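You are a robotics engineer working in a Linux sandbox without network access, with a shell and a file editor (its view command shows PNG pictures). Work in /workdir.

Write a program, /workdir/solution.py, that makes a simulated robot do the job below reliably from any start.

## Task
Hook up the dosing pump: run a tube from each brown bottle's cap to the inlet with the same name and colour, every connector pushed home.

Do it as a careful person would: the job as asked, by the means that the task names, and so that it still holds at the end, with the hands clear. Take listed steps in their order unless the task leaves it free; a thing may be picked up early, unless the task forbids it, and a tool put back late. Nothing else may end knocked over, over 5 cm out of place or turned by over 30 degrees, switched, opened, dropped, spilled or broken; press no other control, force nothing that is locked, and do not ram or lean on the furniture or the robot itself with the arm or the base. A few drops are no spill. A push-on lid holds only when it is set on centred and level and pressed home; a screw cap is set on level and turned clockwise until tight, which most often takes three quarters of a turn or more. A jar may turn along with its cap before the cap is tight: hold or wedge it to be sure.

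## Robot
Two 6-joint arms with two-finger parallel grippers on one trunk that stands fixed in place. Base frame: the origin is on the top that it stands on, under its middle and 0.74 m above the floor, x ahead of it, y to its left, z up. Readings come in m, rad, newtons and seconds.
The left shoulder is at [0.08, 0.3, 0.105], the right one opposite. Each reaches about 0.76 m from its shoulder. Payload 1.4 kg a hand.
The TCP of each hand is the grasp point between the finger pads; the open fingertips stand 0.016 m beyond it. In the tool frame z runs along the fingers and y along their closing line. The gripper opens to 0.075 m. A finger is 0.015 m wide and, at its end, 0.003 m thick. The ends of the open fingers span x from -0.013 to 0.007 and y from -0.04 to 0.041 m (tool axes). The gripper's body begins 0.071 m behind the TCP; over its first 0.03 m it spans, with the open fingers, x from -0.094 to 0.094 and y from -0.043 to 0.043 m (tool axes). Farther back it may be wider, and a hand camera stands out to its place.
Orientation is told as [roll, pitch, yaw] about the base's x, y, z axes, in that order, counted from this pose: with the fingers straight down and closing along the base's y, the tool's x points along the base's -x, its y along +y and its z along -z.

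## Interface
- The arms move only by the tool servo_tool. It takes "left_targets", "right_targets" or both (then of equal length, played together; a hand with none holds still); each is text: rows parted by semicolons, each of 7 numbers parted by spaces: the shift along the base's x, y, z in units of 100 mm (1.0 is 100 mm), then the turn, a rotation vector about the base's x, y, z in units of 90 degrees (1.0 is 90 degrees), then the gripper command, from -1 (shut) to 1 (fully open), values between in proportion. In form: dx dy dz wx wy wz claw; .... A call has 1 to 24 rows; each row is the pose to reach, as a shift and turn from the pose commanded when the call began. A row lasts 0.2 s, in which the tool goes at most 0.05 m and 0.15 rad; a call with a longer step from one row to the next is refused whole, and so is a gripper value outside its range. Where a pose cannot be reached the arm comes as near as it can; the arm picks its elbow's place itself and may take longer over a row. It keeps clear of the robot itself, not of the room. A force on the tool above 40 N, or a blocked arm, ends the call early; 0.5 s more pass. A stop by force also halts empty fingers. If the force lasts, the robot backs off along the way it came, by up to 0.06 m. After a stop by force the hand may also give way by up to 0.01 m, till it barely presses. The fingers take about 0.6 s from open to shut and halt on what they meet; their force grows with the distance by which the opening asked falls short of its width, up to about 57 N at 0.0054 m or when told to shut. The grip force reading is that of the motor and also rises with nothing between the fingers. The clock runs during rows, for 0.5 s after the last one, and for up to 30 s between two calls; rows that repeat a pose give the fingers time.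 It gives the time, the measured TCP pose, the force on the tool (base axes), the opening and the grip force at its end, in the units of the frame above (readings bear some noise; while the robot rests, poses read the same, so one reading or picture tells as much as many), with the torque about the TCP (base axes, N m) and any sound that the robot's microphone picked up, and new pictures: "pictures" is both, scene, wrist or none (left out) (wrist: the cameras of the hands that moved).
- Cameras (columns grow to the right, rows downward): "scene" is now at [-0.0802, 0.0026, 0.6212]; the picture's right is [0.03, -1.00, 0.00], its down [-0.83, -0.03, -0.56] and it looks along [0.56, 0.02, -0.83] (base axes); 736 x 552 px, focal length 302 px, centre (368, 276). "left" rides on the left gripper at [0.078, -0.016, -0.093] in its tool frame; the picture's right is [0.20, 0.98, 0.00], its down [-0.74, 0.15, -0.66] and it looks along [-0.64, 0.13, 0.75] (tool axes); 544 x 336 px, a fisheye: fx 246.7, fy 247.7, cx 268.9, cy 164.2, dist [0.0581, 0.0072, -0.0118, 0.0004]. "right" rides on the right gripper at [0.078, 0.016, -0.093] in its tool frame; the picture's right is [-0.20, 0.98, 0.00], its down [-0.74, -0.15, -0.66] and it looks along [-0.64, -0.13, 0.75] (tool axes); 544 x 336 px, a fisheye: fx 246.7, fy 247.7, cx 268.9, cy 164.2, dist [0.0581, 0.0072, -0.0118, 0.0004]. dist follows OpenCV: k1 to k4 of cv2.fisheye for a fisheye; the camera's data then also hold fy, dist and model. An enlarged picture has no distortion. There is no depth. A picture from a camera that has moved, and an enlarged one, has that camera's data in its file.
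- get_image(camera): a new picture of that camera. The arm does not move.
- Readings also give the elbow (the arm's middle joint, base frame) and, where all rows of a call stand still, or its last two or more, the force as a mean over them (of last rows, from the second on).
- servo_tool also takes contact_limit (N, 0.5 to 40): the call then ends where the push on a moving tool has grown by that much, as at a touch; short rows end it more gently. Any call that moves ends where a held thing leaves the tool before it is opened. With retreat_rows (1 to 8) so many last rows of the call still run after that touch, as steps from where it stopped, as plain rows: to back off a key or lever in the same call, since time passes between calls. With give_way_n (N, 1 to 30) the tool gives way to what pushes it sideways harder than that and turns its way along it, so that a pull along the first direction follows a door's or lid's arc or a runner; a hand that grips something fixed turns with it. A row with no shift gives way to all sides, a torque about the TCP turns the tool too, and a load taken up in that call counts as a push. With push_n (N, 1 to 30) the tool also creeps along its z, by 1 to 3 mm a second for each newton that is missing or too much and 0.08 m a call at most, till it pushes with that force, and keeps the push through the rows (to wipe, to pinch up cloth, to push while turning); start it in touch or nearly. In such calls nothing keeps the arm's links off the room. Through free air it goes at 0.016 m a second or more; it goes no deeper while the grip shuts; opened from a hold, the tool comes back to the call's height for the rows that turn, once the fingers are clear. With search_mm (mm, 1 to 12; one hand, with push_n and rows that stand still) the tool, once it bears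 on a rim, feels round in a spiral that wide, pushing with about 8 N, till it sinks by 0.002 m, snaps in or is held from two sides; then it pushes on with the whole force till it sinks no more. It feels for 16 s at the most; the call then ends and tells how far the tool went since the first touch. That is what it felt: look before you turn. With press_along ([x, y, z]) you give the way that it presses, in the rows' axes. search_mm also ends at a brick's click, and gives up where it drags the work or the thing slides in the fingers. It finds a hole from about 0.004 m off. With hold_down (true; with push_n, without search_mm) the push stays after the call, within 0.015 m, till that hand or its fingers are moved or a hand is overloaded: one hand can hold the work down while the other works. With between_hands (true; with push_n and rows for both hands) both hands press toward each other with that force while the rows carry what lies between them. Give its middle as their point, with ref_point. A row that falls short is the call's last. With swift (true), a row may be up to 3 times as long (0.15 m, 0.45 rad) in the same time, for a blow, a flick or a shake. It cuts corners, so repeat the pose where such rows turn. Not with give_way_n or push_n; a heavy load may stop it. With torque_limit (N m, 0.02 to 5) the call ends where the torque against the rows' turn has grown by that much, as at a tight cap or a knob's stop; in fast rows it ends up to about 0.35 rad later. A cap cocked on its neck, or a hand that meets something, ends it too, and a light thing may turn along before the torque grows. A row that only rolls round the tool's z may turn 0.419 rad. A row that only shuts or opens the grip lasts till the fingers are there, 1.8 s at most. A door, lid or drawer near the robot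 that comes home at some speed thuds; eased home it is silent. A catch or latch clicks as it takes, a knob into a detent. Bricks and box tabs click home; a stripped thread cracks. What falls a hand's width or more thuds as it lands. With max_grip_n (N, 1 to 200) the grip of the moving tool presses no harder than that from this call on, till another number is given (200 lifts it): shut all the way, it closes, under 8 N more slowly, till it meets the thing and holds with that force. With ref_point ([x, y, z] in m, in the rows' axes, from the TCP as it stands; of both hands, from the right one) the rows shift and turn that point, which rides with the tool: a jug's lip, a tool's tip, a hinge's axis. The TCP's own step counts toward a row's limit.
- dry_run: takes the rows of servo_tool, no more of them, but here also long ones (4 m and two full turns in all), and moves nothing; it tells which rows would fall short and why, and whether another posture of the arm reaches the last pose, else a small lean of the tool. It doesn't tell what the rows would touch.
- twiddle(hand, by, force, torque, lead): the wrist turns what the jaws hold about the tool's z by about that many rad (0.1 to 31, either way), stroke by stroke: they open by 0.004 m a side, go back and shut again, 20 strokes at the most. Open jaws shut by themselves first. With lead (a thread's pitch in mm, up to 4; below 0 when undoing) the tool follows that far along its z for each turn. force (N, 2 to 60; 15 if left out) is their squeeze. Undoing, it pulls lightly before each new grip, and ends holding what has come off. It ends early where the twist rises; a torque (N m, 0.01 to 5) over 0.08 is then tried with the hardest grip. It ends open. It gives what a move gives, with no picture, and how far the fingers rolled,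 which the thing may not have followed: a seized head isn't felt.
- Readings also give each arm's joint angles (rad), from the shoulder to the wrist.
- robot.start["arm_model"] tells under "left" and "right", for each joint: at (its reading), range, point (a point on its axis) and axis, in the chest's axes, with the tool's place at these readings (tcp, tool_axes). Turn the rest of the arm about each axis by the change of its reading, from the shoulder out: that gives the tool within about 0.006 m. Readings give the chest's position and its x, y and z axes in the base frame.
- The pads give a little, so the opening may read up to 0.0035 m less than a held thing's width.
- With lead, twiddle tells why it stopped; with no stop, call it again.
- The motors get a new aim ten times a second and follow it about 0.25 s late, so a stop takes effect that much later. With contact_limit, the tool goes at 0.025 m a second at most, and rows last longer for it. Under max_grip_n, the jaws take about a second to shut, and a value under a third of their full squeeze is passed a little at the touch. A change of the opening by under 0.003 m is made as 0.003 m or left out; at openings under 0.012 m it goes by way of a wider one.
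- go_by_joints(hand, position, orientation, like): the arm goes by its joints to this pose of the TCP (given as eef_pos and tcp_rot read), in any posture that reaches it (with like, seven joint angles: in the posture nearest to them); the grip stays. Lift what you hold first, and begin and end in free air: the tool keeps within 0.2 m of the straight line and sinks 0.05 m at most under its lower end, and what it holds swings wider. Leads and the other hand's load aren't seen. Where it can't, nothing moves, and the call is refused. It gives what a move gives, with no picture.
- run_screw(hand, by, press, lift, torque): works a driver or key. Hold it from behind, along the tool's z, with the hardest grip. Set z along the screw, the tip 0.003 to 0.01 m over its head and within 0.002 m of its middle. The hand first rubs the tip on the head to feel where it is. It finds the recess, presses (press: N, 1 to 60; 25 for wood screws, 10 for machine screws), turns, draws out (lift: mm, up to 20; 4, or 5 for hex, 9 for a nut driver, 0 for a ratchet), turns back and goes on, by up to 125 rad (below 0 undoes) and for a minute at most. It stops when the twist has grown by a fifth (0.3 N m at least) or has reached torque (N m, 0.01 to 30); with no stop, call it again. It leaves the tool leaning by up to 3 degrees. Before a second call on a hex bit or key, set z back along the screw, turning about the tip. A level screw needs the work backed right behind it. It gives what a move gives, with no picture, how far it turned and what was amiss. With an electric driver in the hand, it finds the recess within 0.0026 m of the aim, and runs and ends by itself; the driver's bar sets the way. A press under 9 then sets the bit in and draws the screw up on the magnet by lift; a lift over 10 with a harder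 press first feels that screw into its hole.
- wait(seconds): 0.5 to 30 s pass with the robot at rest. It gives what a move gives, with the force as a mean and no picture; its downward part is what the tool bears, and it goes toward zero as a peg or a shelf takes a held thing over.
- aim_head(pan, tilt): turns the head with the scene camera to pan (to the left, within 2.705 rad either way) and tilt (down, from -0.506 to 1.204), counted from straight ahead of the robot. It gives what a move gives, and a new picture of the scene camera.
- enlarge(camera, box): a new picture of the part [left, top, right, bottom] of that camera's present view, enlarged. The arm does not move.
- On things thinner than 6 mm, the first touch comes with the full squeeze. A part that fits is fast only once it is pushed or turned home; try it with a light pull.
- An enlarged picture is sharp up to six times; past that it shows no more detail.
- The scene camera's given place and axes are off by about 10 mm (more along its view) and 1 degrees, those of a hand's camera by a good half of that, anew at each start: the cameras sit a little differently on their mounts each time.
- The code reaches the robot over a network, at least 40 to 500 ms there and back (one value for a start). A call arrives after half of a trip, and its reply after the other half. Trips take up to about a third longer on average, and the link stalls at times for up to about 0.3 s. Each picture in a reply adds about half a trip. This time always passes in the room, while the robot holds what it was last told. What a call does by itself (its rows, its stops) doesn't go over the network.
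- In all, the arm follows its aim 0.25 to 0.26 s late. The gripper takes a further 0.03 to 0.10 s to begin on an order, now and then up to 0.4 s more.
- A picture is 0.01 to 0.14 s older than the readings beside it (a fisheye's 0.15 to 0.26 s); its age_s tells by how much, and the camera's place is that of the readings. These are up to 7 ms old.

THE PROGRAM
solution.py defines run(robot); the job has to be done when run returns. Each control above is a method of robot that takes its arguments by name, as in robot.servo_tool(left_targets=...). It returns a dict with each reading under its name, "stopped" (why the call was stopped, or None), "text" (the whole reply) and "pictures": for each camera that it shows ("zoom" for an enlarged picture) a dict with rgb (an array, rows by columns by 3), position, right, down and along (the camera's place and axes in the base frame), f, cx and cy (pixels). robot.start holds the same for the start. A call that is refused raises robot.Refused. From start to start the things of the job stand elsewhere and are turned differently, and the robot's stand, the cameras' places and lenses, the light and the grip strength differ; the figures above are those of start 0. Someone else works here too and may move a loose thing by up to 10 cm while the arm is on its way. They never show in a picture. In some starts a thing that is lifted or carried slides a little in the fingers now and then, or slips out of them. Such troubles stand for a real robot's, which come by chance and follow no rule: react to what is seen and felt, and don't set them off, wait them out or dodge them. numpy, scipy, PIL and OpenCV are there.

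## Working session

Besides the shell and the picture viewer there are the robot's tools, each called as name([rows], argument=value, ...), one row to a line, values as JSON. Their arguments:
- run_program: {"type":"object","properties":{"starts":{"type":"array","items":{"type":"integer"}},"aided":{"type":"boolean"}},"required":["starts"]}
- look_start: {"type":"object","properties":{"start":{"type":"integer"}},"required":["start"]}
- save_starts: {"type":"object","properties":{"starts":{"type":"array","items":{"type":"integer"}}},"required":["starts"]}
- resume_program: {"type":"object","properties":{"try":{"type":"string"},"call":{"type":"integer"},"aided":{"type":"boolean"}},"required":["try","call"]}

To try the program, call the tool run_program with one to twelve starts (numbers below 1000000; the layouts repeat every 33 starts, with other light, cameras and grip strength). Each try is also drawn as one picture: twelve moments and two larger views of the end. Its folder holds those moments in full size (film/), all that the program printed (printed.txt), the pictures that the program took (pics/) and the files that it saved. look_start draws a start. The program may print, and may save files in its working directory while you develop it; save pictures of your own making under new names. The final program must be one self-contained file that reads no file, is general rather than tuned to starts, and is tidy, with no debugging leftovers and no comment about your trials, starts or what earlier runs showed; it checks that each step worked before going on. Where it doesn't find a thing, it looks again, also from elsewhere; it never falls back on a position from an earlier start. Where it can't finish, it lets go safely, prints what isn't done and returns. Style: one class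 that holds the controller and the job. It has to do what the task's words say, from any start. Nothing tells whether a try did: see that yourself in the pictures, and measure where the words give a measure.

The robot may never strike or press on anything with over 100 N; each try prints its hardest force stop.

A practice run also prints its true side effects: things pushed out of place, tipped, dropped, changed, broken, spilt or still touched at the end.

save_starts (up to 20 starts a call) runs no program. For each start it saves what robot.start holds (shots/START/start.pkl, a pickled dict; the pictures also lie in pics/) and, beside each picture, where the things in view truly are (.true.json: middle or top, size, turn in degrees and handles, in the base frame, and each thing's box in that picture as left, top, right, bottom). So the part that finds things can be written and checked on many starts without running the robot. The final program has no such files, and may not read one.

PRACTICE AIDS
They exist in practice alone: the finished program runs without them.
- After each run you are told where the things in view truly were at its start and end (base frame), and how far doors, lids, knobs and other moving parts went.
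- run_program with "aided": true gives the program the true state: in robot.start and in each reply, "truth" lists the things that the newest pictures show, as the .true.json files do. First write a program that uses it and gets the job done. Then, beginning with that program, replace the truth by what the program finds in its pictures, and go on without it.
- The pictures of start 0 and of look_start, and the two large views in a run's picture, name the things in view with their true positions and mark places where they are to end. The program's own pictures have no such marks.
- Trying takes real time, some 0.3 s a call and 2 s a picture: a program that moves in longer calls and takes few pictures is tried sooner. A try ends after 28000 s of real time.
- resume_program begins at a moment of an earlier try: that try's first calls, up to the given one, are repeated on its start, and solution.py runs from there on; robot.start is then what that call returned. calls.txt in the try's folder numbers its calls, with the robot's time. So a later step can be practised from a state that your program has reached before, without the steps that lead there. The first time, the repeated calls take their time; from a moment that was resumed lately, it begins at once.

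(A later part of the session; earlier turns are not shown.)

View /workdir/runs/080_start167/film.png

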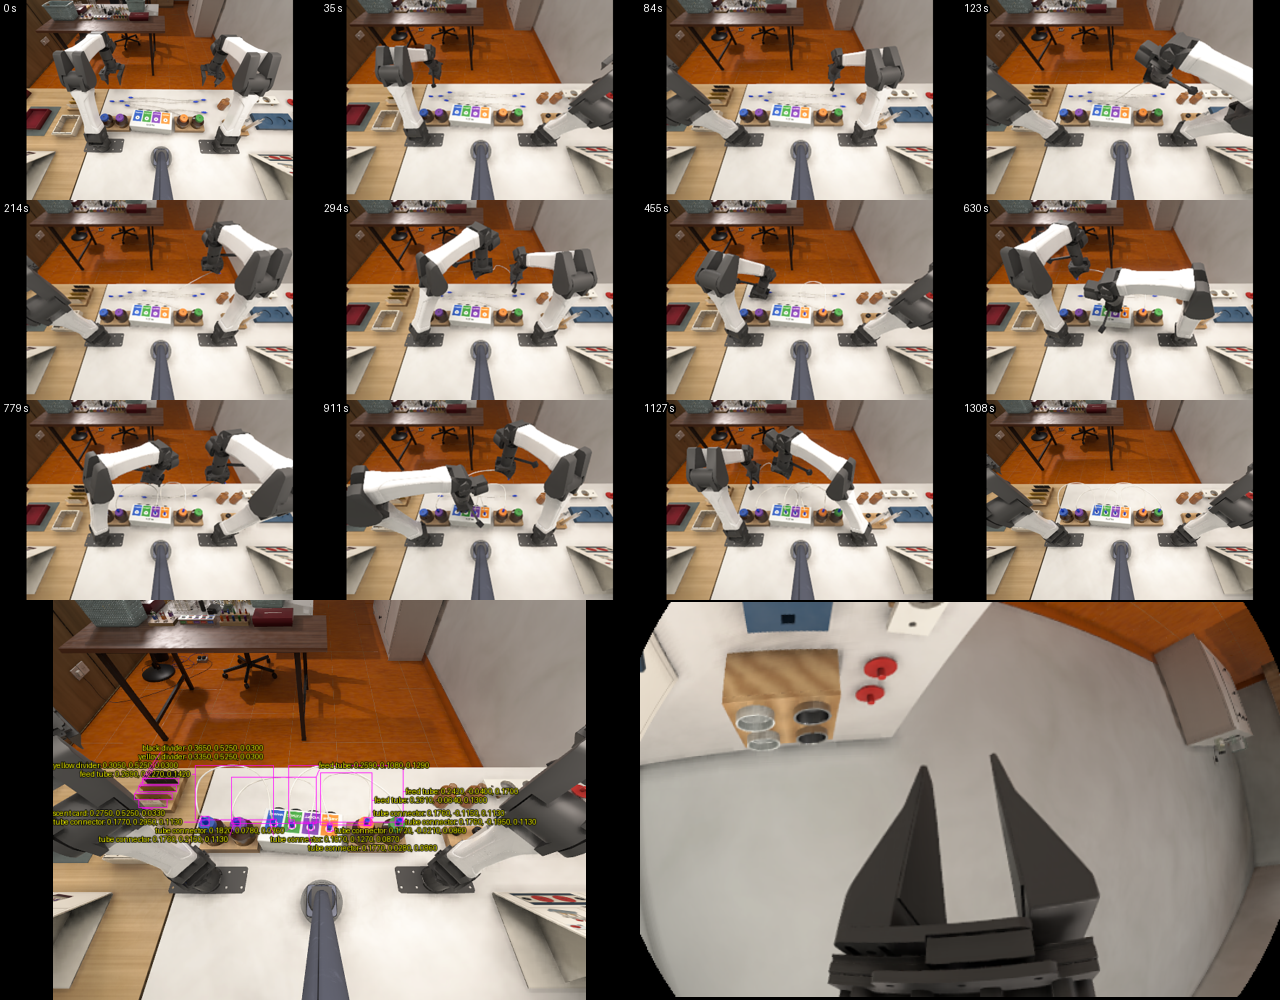

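```bash
cd /workdir && cp solution.py final_080.py && ls runs/080_start167 runs/080_start167/film && for s in 167 168 173; do echo $s; grep -ciE 'snap|click' runs/080_start$s/calls.txt; done; head -c 1500 runs/080_start167/calls.txt
```

```text
runs/080_start167:
calls.txt
film
film.png
pics
printed.txt
solution.py

runs/080_start167/film:
00_0s.png
01_35s.png
02_84s.png
03_123s.png
04_214s.png
05_294s.png
06_455s.png
07_630s.png
08_779s.png
09_911s.png
10_1127s.png
11_1308s.png
167
0
168
0
173
0
1 1.2 s servo_tool
2 4.0 s servo_tool
3 5.2 s aim_head
4 5.4 s enlarge
5 5.7 s enlarge
6 6.0 s enlarge
7 7.0 s enlarge
8 13.0 s servo_tool
9 13.9 s servo_tool
10 14.1 s enlarge
11 18.2 s servo_tool
12 18.4 s enlarge
13 18.8 s enlarge
14 20.4 s servo_tool
15 21.7 s servo_tool
16 23.9 s servo_tool
17 25.0 s servo_tool
18 26.1 s servo_tool
19 28.4 s servo_tool
20 29.5 s servo_tool
21 31.1 s servo_tool
22 35.4 s servo_tool
23 36.7 s servo_tool
24 37.7 s servo_tool
25 38.8 s servo_tool
26 39.9 s servo_tool
27 40.9 s servo_tool
28 42.0 s servo_tool
29 43.1 s servo_tool
30 44.1 s servo_tool
31 45.2 s servo_tool
32 46.2 s servo_tool
33 47.9 s servo_tool
34 50.6 s servo_tool
35 56.0 s servo_tool
36 56.9 s servo_tool
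37 57.1 s enlarge
38 61.5 s servo_tool
39 61.6 s enlarge
40 62.0 s enlarge
41 63.5 s servo_tool
42 64.7 s servo_tool
43 67.0 s servo_tool
44 68.0 s servo_tool
45 69.1 s servo_tool
46 71.7 s servo_tool
47 72.8 s servo_tool
48 74.2 s servo_tool
49 78.1 s servo_tool
50 79.3 s servo_tool
51 80.6 s servo_tool
52 81.9 s servo_tool
53 83.0 s servo_tool
54 84.0 s servo_tool
55 85.1 s servo_tool
56 86.2 s servo_tool
57 87.2 s servo_tool
58 88.3 s servo_tool
59 89.4 s servo_tool
60 90.5 s servo_tool
61 92.1 s servo_tool
62 95.2 s servo_tool
63 95.3 s enlarge
64 95.8 s enlarge
65 96.1 s enlarge
66 96.4 s enlarge
67 97.3 s enlarge
68 103.4 s servo_tool
69 104.3 s servo_tool
70 105.3 s servo_tool
71 105.5 s enlarge
72 107.2 s servo_tool
73 108.3 s servo_tool
74 108.5 s enlarge
75 109.8
```

run_program(starts=[177,178,179,180,181,182,183,184,185,186,187])

```text
start 177: the program ran to its end; ended at 1501 s after 987 calls; force stops 0; side effects: none; picture: runs/081_start177/film.png
truly, at the start (base frame, m): feed tube middle [0.393, -0.063, 0.003]; tube connector middle [0.414, -0.309, 0.006], turned 5.0 degrees; tube connector middle [0.373, 0.183, 0.006], turned -175.0 degrees; feed tube middle [0.338, -0.008, 0.004]; tube connector middle [0.345, -0.255, 0.006], turned 0.0 degrees; tube connector middle [0.336, 0.238, 0.006], turned -178.0 degrees; feed tube middle [0.342, 0.087, 0.003]; tube connector middle [0.313, -0.158, 0.006], turned -5.0 degrees; tube connector middle [0.378, 0.331, 0.006], turned 173.0 degrees; feed tube middle [0.285, -0.024, 0.003]; tube connector middle [0.31, -0.27, 0.006], turned 6.0 degrees; tube connector middle [0.258, 0.222, 0.006], turned -174.0 degrees; catch bottle middle [0.3, -0.383, 0.046], turned 90.0 degrees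; catch bottle middle [0.3, -0.467, 0.046], turned 90.0 degrees; marine feed bottle middle [0.175, 0.295, 0.055], turned 90.0 degrees; violet feed bottle middle [0.175, 0.215, 0.055], turned 90.0 degrees
truly, at the end (base frame, m): feed tube middle [0.264, 0.231, 0.145]; tube connector middle [0.186, 0.119, 0.086], turned -59.0 degrees; tube connector middle [0.175, 0.295, 0.113], turned -56.0 degrees; feed tube middle [0.266, 0.122, 0.123]; tube connector middle [0.186, 0.018, 0.086], turned -34.0 degrees; tube connector middle [0.176, 0.215, 0.113], turned -131.0 degrees; feed tube middle [0.257, -0.06, 0.149]; tube connector middle [0.175, -0.195, 0.113], turned -49.0 degrees; tube connector middle [0.186, 0.069, 0.086], turned -37.0 degrees; feed tube middle [0.258, -0.081, 0.095]; tube connector middle [0.175, -0.115, 0.113], turned -79.0 degrees; tube connector middle [0.186, -0.031, 0.086], turned -54.0 degrees; scent card middle [0.275, 0.525, 0.033], turned 90.0 degrees; yellow divider middle [0.305, 0.525, 0.03], turned 90.0 degrees; catch bottle middle [0.3, -0.467, 0.046], turned 90.0 degrees; yellow divider middle [0.335, 0.525, 0.03], turned 90.0 degrees
another tube lies on this one
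another tube lies on this one
another tube lies on this one
another tube lies on this one
all tubes are hooked up

start 178: the program ran to its end; ended at 1146 s after 842 calls; force stops 0; side effects: none; picture: runs/081_start178/film.png
truly, at the start (base frame, m): feed tube middle [0.358, -0.039, 0.003]; tube connector middle [0.317, -0.281, 0.006], turned -8.0 degrees; tube connector middle [0.41, 0.202, 0.006], turned 170.0 degrees; feed tube middle [0.377, -0.049, 0.003]; tube connector middle [0.386, -0.293, 0.006], turned -15.0 degrees; tube connector middle [0.347, 0.195, 0.006], turned 177.0 degrees; feed tube middle [0.321, 0.039, 0.004]; tube connector middle [0.374, -0.2, 0.006], turned 12.0 degrees; tube connector middle [0.309, 0.281, 0.006], turned 175.0 degrees; feed tube middle [0.247, 0.013, 0.003]; tube connector middle [0.245, -0.234, 0.006], turned 0.0 degrees; tube connector middle [0.248, 0.26, 0.006], turned 180.0 degrees; catch bottle middle [0.3, -0.383, 0.046], turned 90.0 degrees; catch bottle middle [0.3, -0.467, 0.046], turned 90.0 degrees; marine feed bottle middle [0.175, 0.295, 0.055], turned 90.0 degrees; violet feed bottle middle [0.175, 0.215, 0.055], turned 90.0 degrees
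truly, at the end (base frame, m): feed tube middle [0.241, -0.04, 0.162]; tube connector middle [0.176, -0.195, 0.113], turned -37.0 degrees; tube connector middle [0.174, 0.073, 0.086], turned -39.0 degrees; feed tube middle [0.254, 0.226, 0.165]; tube connector middle [0.171, 0.123, 0.086], turned -48.0 degrees; tube connector middle [0.175, 0.295, 0.113], turned -67.0 degrees; feed tube middle [0.258, 0.106, 0.151]; tube connector middle [0.177, 0.023, 0.086], turned -67.0 degrees; tube connector middle [0.176, 0.215, 0.113], turned -87.0 degrees; feed tube middle [0.264, -0.073, 0.144]; tube connector middle [0.175, -0.115, 0.113], turned -67.0 degrees; tube connector middle [0.179, -0.026, 0.087], turned -58.0 degrees; scent card middle [0.275, 0.525, 0.033], turned 90.0 degrees; catch bottle middle [0.3, -0.467, 0.046], turned 90.0 degrees; yellow divider middle [0.305, 0.525, 0.03], turned 90.0 degrees; yellow divider middle [0.335, 0.525, 0.03], turned 90.0 degrees
all tubes are hooked up

start 179: the program ran to its end; ended at 1390 s after 823 calls; force stops 0; side effects: none; picture: runs/081_start179/film.png
truly, at the start (base frame, m): feed tube middle [0.38, -0.023, 0.003]; tube connector middle [0.39, -0.269, 0.006], turned 2.0 degrees; tube connector middle [0.371, 0.224, 0.006], turned -178.0 degrees; feed tube middle [0.274, 0.007, 0.004]; tube connector middle [0.366, -0.218, 0.006], turned 32.0 degrees; tube connector middle [0.235, 0.249, 0.006], turned 179.0 degrees; feed tube middle [0.292, 0.009, 0.004]; tube connector middle [0.273, -0.232, 0.006], turned -17.0 degrees; tube connector middle [0.309, 0.251, 0.006], turned 164.0 degrees; feed tube middle [0.303, 0.084, 0.003]; tube connector middle [0.242, -0.155, 0.006],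 turned -10.0 degrees; tube connector middle [0.355, 0.326, 0.006], turned 169.0 degrees; catch bottle middle [0.3, -0.383, 0.046], turned 90.0 degrees; catch bottle middle [0.3, -0.467, 0.046], turned 90.0 degrees; marine feed bottle middle [0.175, 0.295, 0.055], turned 90.0 degrees; violet feed bottle middle [0.175, 0.215, 0.055], turned 90.0 degrees
truly, at the end (base frame, m): feed tube middle [0.254, 0.225, 0.148]; tube connector middle [0.164, 0.121, 0.086], turned -60.0 degrees; tube connector middle [0.176, 0.295, 0.113], turned -57.0 degrees; feed tube middle [0.253, 0.112, 0.13]; tube connector middle [0.16, 0.021, 0.086], turned -70.0 degrees; tube connector middle [0.175, 0.215, 0.113], turned -97.0 degrees; feed tube middle [0.244, -0.05, 0.14]; tube connector middle [0.176, -0.195, 0.113], turned -39.0 degrees; tube connector middle [0.162, 0.072, 0.086], turned -47.0 degrees; feed tube middle [0.255, -0.066, 0.132]; tube connector middle [0.175, -0.115, 0.113], turned -70.0 degrees; tube connector middle [0.159, -0.028, 0.087], turned -57.0 degrees; scent card middle [0.275, 0.525, 0.033], turned 90.0 degrees; yellow divider middle [0.305, 0.525, 0.03], turned 90.0 degrees; catch bottle middle [0.3, -0.467, 0.046], turned 90.0 degrees; yellow divider middle [0.335, 0.525, 0.03], turned 90.0 degrees
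all tubes are hooked up

start 180: the program ran to its end; ended at 1372 s after 848 calls; force stops 1, the hardest at 40 N; side effects: none; picture: runs/081_start180/film.png
truly, at the start (base frame, m): feed tube middle [0.403, 0.024, 0.003]; tube connector middle [0.408, -0.223, 0.006], turned 1.0 degrees; tube connector middle [0.399, 0.271, 0.006], turned -179.0 degrees; feed tube middle [0.356, 0.063, 0.003]; tube connector middle [0.354, -0.184, 0.006], turned 0.0 degrees; tube connector middle [0.358, 0.31, 0.006], turned 180.0 degrees; feed tube middle [0.314, 0.05, 0.003]; tube connector middle [0.304, -0.195, 0.006], turned -7.0 degrees; tube connector middle [0.309, 0.296, 0.006], turned 180.0 degrees; feed tube middle [0.279, -0.051, 0.004]; tube connector middle [0.228, -0.292, 0.006], turned -11.0 degrees; tube connector middle [0.354, 0.182, 0.009], turned 154.0 degrees; catch bottle middle [0.3, -0.383, 0.046], turned 90.0 degrees; catch bottle middle [0.3, -0.467, 0.046], turned 90.0 degrees; marine feed bottle middle [0.175, 0.295, 0.055], turned 90.0 degrees; black divider middle [0.395, 0.525, 0.03], turned 90.0 degrees
truly, at the end (base frame, m): feed tube middle [0.237, -0.042, 0.15]; tube connector middle [0.176, -0.195, 0.113], turned 15.0 degrees; tube connector middle [0.156, 0.073, 0.086], turned -115.0 degrees; feed tube middle [0.25, 0.213, 0.156]; tube connector middle [0.153, 0.123, 0.086], turned -50.0 degrees; tube connector middle [0.176, 0.295, 0.113], turned -70.0 degrees; feed tube middle [0.249, 0.099, 0.136]; tube connector middle [0.158, 0.023, 0.086], turned -69.0 degrees; tube connector middle [0.176, 0.215, 0.113], turned -90.0 degrees; feed tube middle [0.256, -0.073, 0.139]; tube connector middle [0.175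, -0.116, 0.113], turned -78.0 degrees; tube connector middle [0.161, -0.026, 0.086], turned -69.0 degrees; scent card middle [0.275, 0.525, 0.033], turned 90.0 degrees; yellow divider middle [0.305, 0.525, 0.03], turned 90.0 degrees; catch bottle middle [0.3, -0.467, 0.046], turned 90.0 degrees; yellow divider middle [0.335, 0.525, 0.03], turned 90.0 degrees
the right hand has lost its connector
all tubes are hooked up

start 181: the program ran to its end; ended at 1204 s after 818 calls; force stops 0; side effects: none; picture: runs/081_start181/film.png
truly, at the start (base frame, m): feed tube middle [0.401, -0.004, 0.003]; tube connector middle [0.392, -0.251, 0.006], turned -2.0 degrees; tube connector middle [0.412, 0.242, 0.006], turned 178.0 degrees; feed tube middle [0.339, -0.017, 0.003]; tube connector middle [0.335, -0.264, 0.006], turned -1.0 degrees; tube connector middle [0.344, 0.23, 0.006], turned 179.0 degrees; feed tube middle [0.304, 0.086, 0.003]; tube connector middle [0.305, -0.161, 0.006], turned 0.0 degrees; tube connector middle [0.301, 0.333, 0.006], turned -180.0 degrees; feed tube middle [0.263, -0.02, 0.003]; tube connector middle [0.257, -0.267, 0.006], turned -1.0 degrees; tube connector middle [0.268, 0.227, 0.006], turned 179.0 degrees; catch bottle middle [0.3, -0.383, 0.046], turned 90.0 degrees; catch bottle middle [0.3, -0.467, 0.046], turned 90.0 degrees; marine feed bottle middle [0.175, 0.295, 0.055], turned 90.0 degrees; black divider middle [0.395, 0.525, 0.03], turned 90.0 degrees
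truly, at the end (base frame, m): feed tube middle [0.269, 0.229, 0.148]; tube connector middle [0.192, 0.126, 0.086], turned -59.0 degrees; tube connector middle [0.176, 0.295, 0.113], turned -69.0 degrees; feed tube middle [0.25, -0.043, 0.163]; tube connector middle [0.176, -0.195, 0.113], turned -40.0 degrees; tube connector middle [0.191, 0.076, 0.086], turned -40.0 degrees; feed tube middle [0.265, 0.105, 0.133]; tube connector middle [0.191, 0.026, 0.086], turned -79.0 degrees; tube connector middle [0.176, 0.215, 0.113], turned -99.0 degrees; feed tube middle [0.27, -0.082, 0.14]; tube connector middle [0.176, -0.115, 0.113], turned -80.0 degrees; tube connector middle [0.19, -0.024, 0.086], turned -59.0 degrees; scent card middle [0.275, 0.525, 0.033], turned 90.0 degrees; yellow divider middle [0.305, 0.525, 0.03], turned 90.0 degrees; yellow divider middle [0.335, 0.525, 0.03], turned 90.0 degrees; black divider middle [0.365, 0.525, 0.03], turned 90.0 degrees
all tubes are hooked up

start 182: the program ran to its end; ended at 1728 s after 990 calls; force stops 1, the hardest at 40 N; side effects: none; picture: runs/081_start182/film.png
truly, at the start (base frame, m): feed tube middle [0.403, -0.021, 0.003]; tube connector middle [0.384, -0.267, 0.006], turned -4.0 degrees; tube connector middle [0.422, 0.226, 0.006], turned 176.0 degrees; feed tube middle [0.372, 0.055, 0.003]; tube connector middle [0.343, -0.19, 0.006], turned -8.0 degrees; tube connector middle [0.402, 0.301, 0.006], turned 173.0 degrees; feed tube middle [0.288, 0.132, 0.004]; tube connector middle [0.362, -0.1, 0.006], turned 18.0 degrees; tube connector middle [0.275, 0.368, 0.006], turned 164.0 degrees; feed tube middle [0.31, 0.068, 0.003]; tube connector middle [0.239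, -0.168, 0.006], turned -17.0 degrees; tube connector middle [0.352, 0.311, 0.006], turned 177.0 degrees; catch bottle middle [0.3, -0.383, 0.046], turned 90.0 degrees; catch bottle middle [0.3, -0.467, 0.046], turned 90.0 degrees; marine feed bottle middle [0.175, 0.295, 0.055], turned 90.0 degrees; black divider middle [0.395, 0.525, 0.03], turned 90.0 degrees
truly, at the end (base frame, m): feed tube middle [0.248, -0.043, 0.133]; tube connector middle [0.175, -0.195, 0.113], turned -39.0 degrees; tube connector middle [0.175, 0.075, 0.087], turned -41.0 degrees; feed tube middle [0.263, 0.218, 0.144]; tube connector middle [0.175, 0.125, 0.086], turned -60.0 degrees; tube connector middle [0.176, 0.295, 0.113], turned -71.0 degrees; feed tube middle [0.254, -0.094, 0.113]; tube connector middle [0.175, -0.115, 0.113], turned -114.0 degrees; tube connector middle [0.175, -0.025, 0.086], turned -50.0 degrees; feed tube middle [0.256, 0.103, 0.126]; tube connector middle [0.175, 0.025, 0.086], turned -79.0 degrees; tube connector middle [0.176, 0.215, 0.113], turned -80.0 degrees; scent card middle [0.275, 0.525, 0.033], turned 90.0 degrees; yellow divider middle [0.305, 0.525, 0.03], turned 90.0 degrees; yellow divider middle [0.335, 0.525, 0.03], turned 90.0 degrees; black divider middle [0.365, 0.525, 0.03], turned 90.0 degrees
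all tubes are hooked up

start 183: the program ran to its end; ended at 1280 s after 925 calls; force stops 1, the hardest at 40 N; side effects: none; picture: runs/081_start183/film.png
truly, at the start (base frame, m): feed tube middle [0.404, 0.072, 0.003]; tube connector middle [0.418, -0.175, 0.006], turned 3.0 degrees; tube connector middle [0.391, 0.319, 0.006], turned -178.0 degrees; feed tube middle [0.377, -0.021, 0.003]; tube connector middle [0.334, -0.263, 0.006], turned -8.0 degrees; tube connector middle [0.466, 0.206, -0.004], turned 151.0 degrees; feed tube middle [0.28, 0.095, 0.003]; tube connector middle [0.273, -0.151, 0.006], turned -5.0 degrees; tube connector middle [0.279, 0.342, 0.006], turned 177.0 degrees; feed tube middle [0.261, -0.039, 0.003]; tube connector middle [0.251, -0.282, 0.006], turned -14.0 degrees; tube connector middle [0.26, 0.205, 0.006], turned 173.0 degrees; catch bottle middle [0.3, -0.383, 0.046], turned 90.0 degrees; catch bottle middle [0.3, -0.467, 0.046], turned 90.0 degrees; marine feed bottle middle [0.175, 0.295, 0.055], turned 90.0 degrees; violet feed bottle middle [0.175, 0.215, 0.055], turned 90.0 degrees
truly, at the end (base frame, m): feed tube middle [0.247, -0.048, 0.147]; tube connector middle [0.176, -0.195, 0.113], turned -40.0 degrees; tube connector middle [0.172, 0.076, 0.086], turned -66.0 degrees; feed tube middle [0.26, 0.127, 0.129]; tube connector middle [0.175, 0.026, 0.086], turned -80.0 degrees; tube connector middle [0.176, 0.215, 0.113], turned -86.0 degrees; feed tube middle [0.261, -0.087, 0.123]; tube connector middle [0.175, -0.115, 0.113], turned -80.0 degrees; tube connector middle [0.178, -0.024, 0.086], turned -55.0 degrees; feed tube middle [0.259, 0.216, 0.141]; tube connector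 middle [0.169, 0.126, 0.086], turned -61.0 degrees; tube connector middle [0.176, 0.295, 0.113], turned -56.0 degrees; scent card middle [0.275, 0.525, 0.033], turned 90.0 degrees; catch bottle middle [0.3, -0.467, 0.046], turned 90.0 degrees; yellow divider middle [0.305, 0.525, 0.03], turned 90.0 degrees; yellow divider middle [0.335, 0.525, 0.03], turned 90.0 degrees
another tube lies on this one
the left hand has lost its connector
all tubes are hooked up

start 184: the program ran to its end; ended at 1214 s after 836 calls; force stops 0; side effects: none; picture: runs/081_start184/film.png
truly, at the start (base frame, m): feed tube middle [0.441, -0.03, 0.003]; tube connector middle [0.463, -0.276, 0.006], turned 5.0 degrees; tube connector middle [0.42, 0.216, 0.006], turned -175.0 degrees; feed tube middle [0.352, -0.061, 0.003]; tube connector middle [0.326, -0.307, 0.006], turned -6.0 degrees; tube connector middle [0.379, 0.184, 0.006], turned 174.0 degrees; feed tube middle [0.392, 0.097, 0.003]; tube connector middle [0.362, -0.148, 0.006], turned -7.0 degrees; tube connector middle [0.421, 0.343, 0.006], turned 173.0 degrees; feed tube middle [0.297, 0.007, 0.003]; tube connector middle [0.287, -0.24, 0.006], turned -2.0 degrees; tube connector middle [0.305, 0.254, 0.006], turned 178.0 degrees; catch bottle middle [0.35, -0.383, 0.046], turned 90.0 degrees; marine feed bottle middle [0.225, 0.295, 0.055], turned 90.0 degrees; catch bottle middle [0.35, -0.467, 0.046], turned 90.0 degrees; violet feed bottle middle [0.225, 0.215, 0.055], turned 90.0 degrees
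truly, at the end (base frame, m): feed tube middle [0.305, 0.223, 0.144]; tube connector middle [0.211, 0.126, 0.086], turned -58.0 degrees; tube connector middle [0.226, 0.295, 0.113], turned -69.0 degrees; feed tube middle [0.308, 0.127, 0.132]; tube connector middle [0.219, 0.026, 0.086], turned -77.0 degrees; tube connector middle [0.226, 0.215, 0.113], turned -69.0 degrees; feed tube middle [0.293, -0.052, 0.15]; tube connector middle [0.226, -0.195, 0.113], turned -37.0 degrees; tube connector middle [0.215, 0.076, 0.087], turned -40.0 degrees; feed tube middle [0.31, -0.085, 0.136]; tube connector middle [0.226, -0.115, 0.113], turned -87.0 degrees; tube connector middle [0.223, -0.024, 0.086], turned -48.0 degrees; square post middle [0.188, -0.445, 0.091], turned 90.0 degrees; scent card middle [0.325, 0.525, 0.033], turned 90.0 degrees; catch bottle middle [0.35, -0.467, 0.046], turned 90.0 degrees; yellow divider middle [0.355, 0.525, 0.03], turned 90.0 degrees
all tubes are hooked up

start 185: the program ran to its end; ended at 1369 s after 937 calls; force stops 0; side effects: none; picture: runs/081_start185/film.png
truly, at the start (base frame, m): feed tube middle [0.361, -0.026, 0.003]; tube connector middle [0.398, -0.27, 0.006], turned 8.0 degrees; tube connector middle [0.326, 0.219, 0.006], turned -172.0 degrees; feed tube middle [0.247, -0.012, 0.003]; tube connector middle [0.278, -0.256, 0.006], turned 8.0 degrees; tube connector middle [0.235, 0.235, 0.006], turned -179.0 degrees; feed tube middle [0.311, 0.048, 0.003]; tube connector middle [0.318, -0.199, 0.006], turned 2.0 degrees; tube connector middle [0.302, 0.295, 0.006], turned -178.0 degrees; feed tube middle [0.263, 0.091, 0.003]; tube connector middle [0.289, -0.154, 0.006],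 turned 9.0 degrees; tube connector middle [0.252, 0.338, 0.006], turned -179.0 degrees; catch bottle middle [0.3, -0.383, 0.046], turned 90.0 degrees; catch bottle middle [0.3, -0.467, 0.046], turned 90.0 degrees; marine feed bottle middle [0.175, 0.295, 0.055], turned 90.0 degrees; black divider middle [0.395, 0.525, 0.03], turned 90.0 degrees
truly, at the end (base frame, m): feed tube middle [0.263, 0.226, 0.132]; tube connector middle [0.177, 0.124, 0.086], turned -58.0 degrees; tube connector middle [0.176, 0.295, 0.113], turned -73.0 degrees; feed tube middle [0.256, 0.126, 0.11]; tube connector middle [0.178, 0.024, 0.086], turned -77.0 degrees; tube connector middle [0.175, 0.215, 0.113], turned -82.0 degrees; feed tube middle [0.253, -0.058, 0.139]; tube connector middle [0.176, -0.195, 0.113], turned -37.0 degrees; tube connector middle [0.178, 0.075, 0.086], turned -43.0 degrees; feed tube middle [0.255, -0.087, 0.105]; tube connector middle [0.175, -0.115, 0.113], turned -66.0 degrees; tube connector middle [0.178, -0.025, 0.086], turned -62.0 degrees; scent card middle [0.275, 0.525, 0.033], turned 90.0 degrees; yellow divider middle [0.305, 0.525, 0.03], turned 90.0 degrees; yellow divider middle [0.335, 0.525, 0.03], turned 90.0 degrees; black divider middle [0.365, 0.525, 0.03], turned 90.0 degrees
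all tubes are hooked up

start 186: the program ran to its end; ended at 1235 s after 890 calls; force stops 1, the hardest at 40 N; side effects: none; picture: runs/081_start186/film.png
truly, at the start (base frame, m): feed tube middle [0.364, -0.046, 0.004]; tube connector middle [0.312, -0.284, 0.006], turned -5.0 degrees; tube connector middle [0.4, 0.193, 0.006], turned -175.0 degrees; feed tube middle [0.344, 0.049, 0.003]; tube connector middle [0.381, -0.191, 0.006], turned 20.0 degrees; tube connector middle [0.344, 0.294, 0.006], turned -179.0 degrees; feed tube middle [0.304, 0.027, 0.003]; tube connector middle [0.297, -0.219, 0.006], turned -4.0 degrees; tube connector middle [0.305, 0.274, 0.006], turned 180.0 degrees; feed tube middle [0.279, -0.03, 0.003]; tube connector middle [0.274, -0.277, 0.006], turned -1.0 degrees; tube connector middle [0.283, 0.217, 0.006], turned 179.0 degrees; catch bottle middle [0.3, -0.383, 0.046], turned 90.0 degrees; catch bottle middle [0.3, -0.467, 0.046], turned 90.0 degrees; marine feed bottle middle [0.175, 0.295, 0.055], turned 90.0 degrees; violet feed bottle middle [0.175, 0.215, 0.055], turned 90.0 degrees
truly, at the end (base frame, m): feed tube middle [0.247, -0.04, 0.156]; tube connector middle [0.176, -0.194, 0.113], turned -39.0 degrees; tube connector middle [0.179, 0.076, 0.086], turned -38.0 degrees; feed tube middle [0.264, 0.218, 0.152]; tube connector middle [0.179, 0.126, 0.086], turned -59.0 degrees; tube connector middle [0.176, 0.295, 0.113], turned -67.0 degrees; feed tube middle [0.262, 0.11, 0.136]; tube connector middle [0.178, 0.026, 0.086], turned -70.0 degrees; tube connector middle [0.176, 0.215, 0.113], turned -97.0 degrees; feed tube middle [0.255, -0.069, 0.113]; tube connector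 middle [0.175, -0.115, 0.113], turned -70.0 degrees; tube connector middle [0.178, -0.024, 0.086], turned -56.0 degrees; scent card middle [0.275, 0.525, 0.033], turned 90.0 degrees; yellow divider middle [0.305, 0.525, 0.03], turned 90.0 degrees; yellow divider middle [0.335, 0.525, 0.03], turned 90.0 degrees; catch bottle middle [0.3, -0.467, 0.046], turned 90.0 degrees
all tubes are hooked up

start 187: the program ran to its end; ended at 1329 s after 814 calls; force stops 0; side effects: none; picture: runs/081_start187/film.png
truly, at the start (base frame, m): feed tube middle [0.413, 0.008, 0.003]; tube connector middle [0.416, -0.239, 0.006], turned 1.0 degrees; tube connector middle [0.411, 0.255, 0.006], turned -179.0 degrees; feed tube middle [0.383, 0.092, 0.003]; tube connector middle [0.403, -0.154, 0.006], turned 5.0 degrees; tube connector middle [0.364, 0.338, 0.006], turned -175.0 degrees; feed tube middle [0.331, 0.031, 0.003]; tube connector middle [0.344, -0.216, 0.006], turned 3.0 degrees; tube connector middle [0.317, 0.278, 0.006], turned -177.0 degrees; feed tube middle [0.267, -0.021, 0.003]; tube connector middle [0.264, -0.268, 0.006], turned -1.0 degrees; tube connector middle [0.269, 0.226, 0.006], turned 179.0 degrees; catch bottle middle [0.3, -0.383, 0.046], turned 90.0 degrees; catch bottle middle [0.3, -0.467, 0.046], turned 90.0 degrees; marine feed bottle middle [0.175, 0.295, 0.055], turned 90.0 degrees; thumb nut middle [0.185, -0.385, 0.033], turned 90.0 degrees
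truly, at the end (base frame, m): feed tube middle [0.253, 0.209, 0.151]; tube connector middle [0.156, 0.127, 0.087], turned -60.0 degrees; tube connector middle [0.176, 0.295, 0.113], turned -64.0 degrees; feed tube middle [0.234, -0.045, 0.16]; tube connector middle [0.176, -0.195, 0.113], turned -42.0 degrees; tube connector middle [0.152, 0.078, 0.086], turned -45.0 degrees; feed tube middle [0.241, 0.093, 0.131]; tube connector middle [0.148, 0.028, 0.086], turned -82.0 degrees; tube connector middle [0.176, 0.215, 0.113], turned -94.0 degrees; feed tube middle [0.247, -0.061, 0.143]; tube connector middle [0.175, -0.115, 0.113], turned -82.0 degrees; tube connector middle [0.144, -0.022, 0.086], turned -55.0 degrees; scent card middle [0.275, 0.525, 0.033], turned 90.0 degrees; yellow divider middle [0.305, 0.525, 0.03], turned 90.0 degrees; yellow divider middle [0.335, 0.525, 0.03], turned 90.0 degrees; black divider middle [0.365, 0.525, 0.03], turned 90.0 degrees
all tubes are hooked up
```

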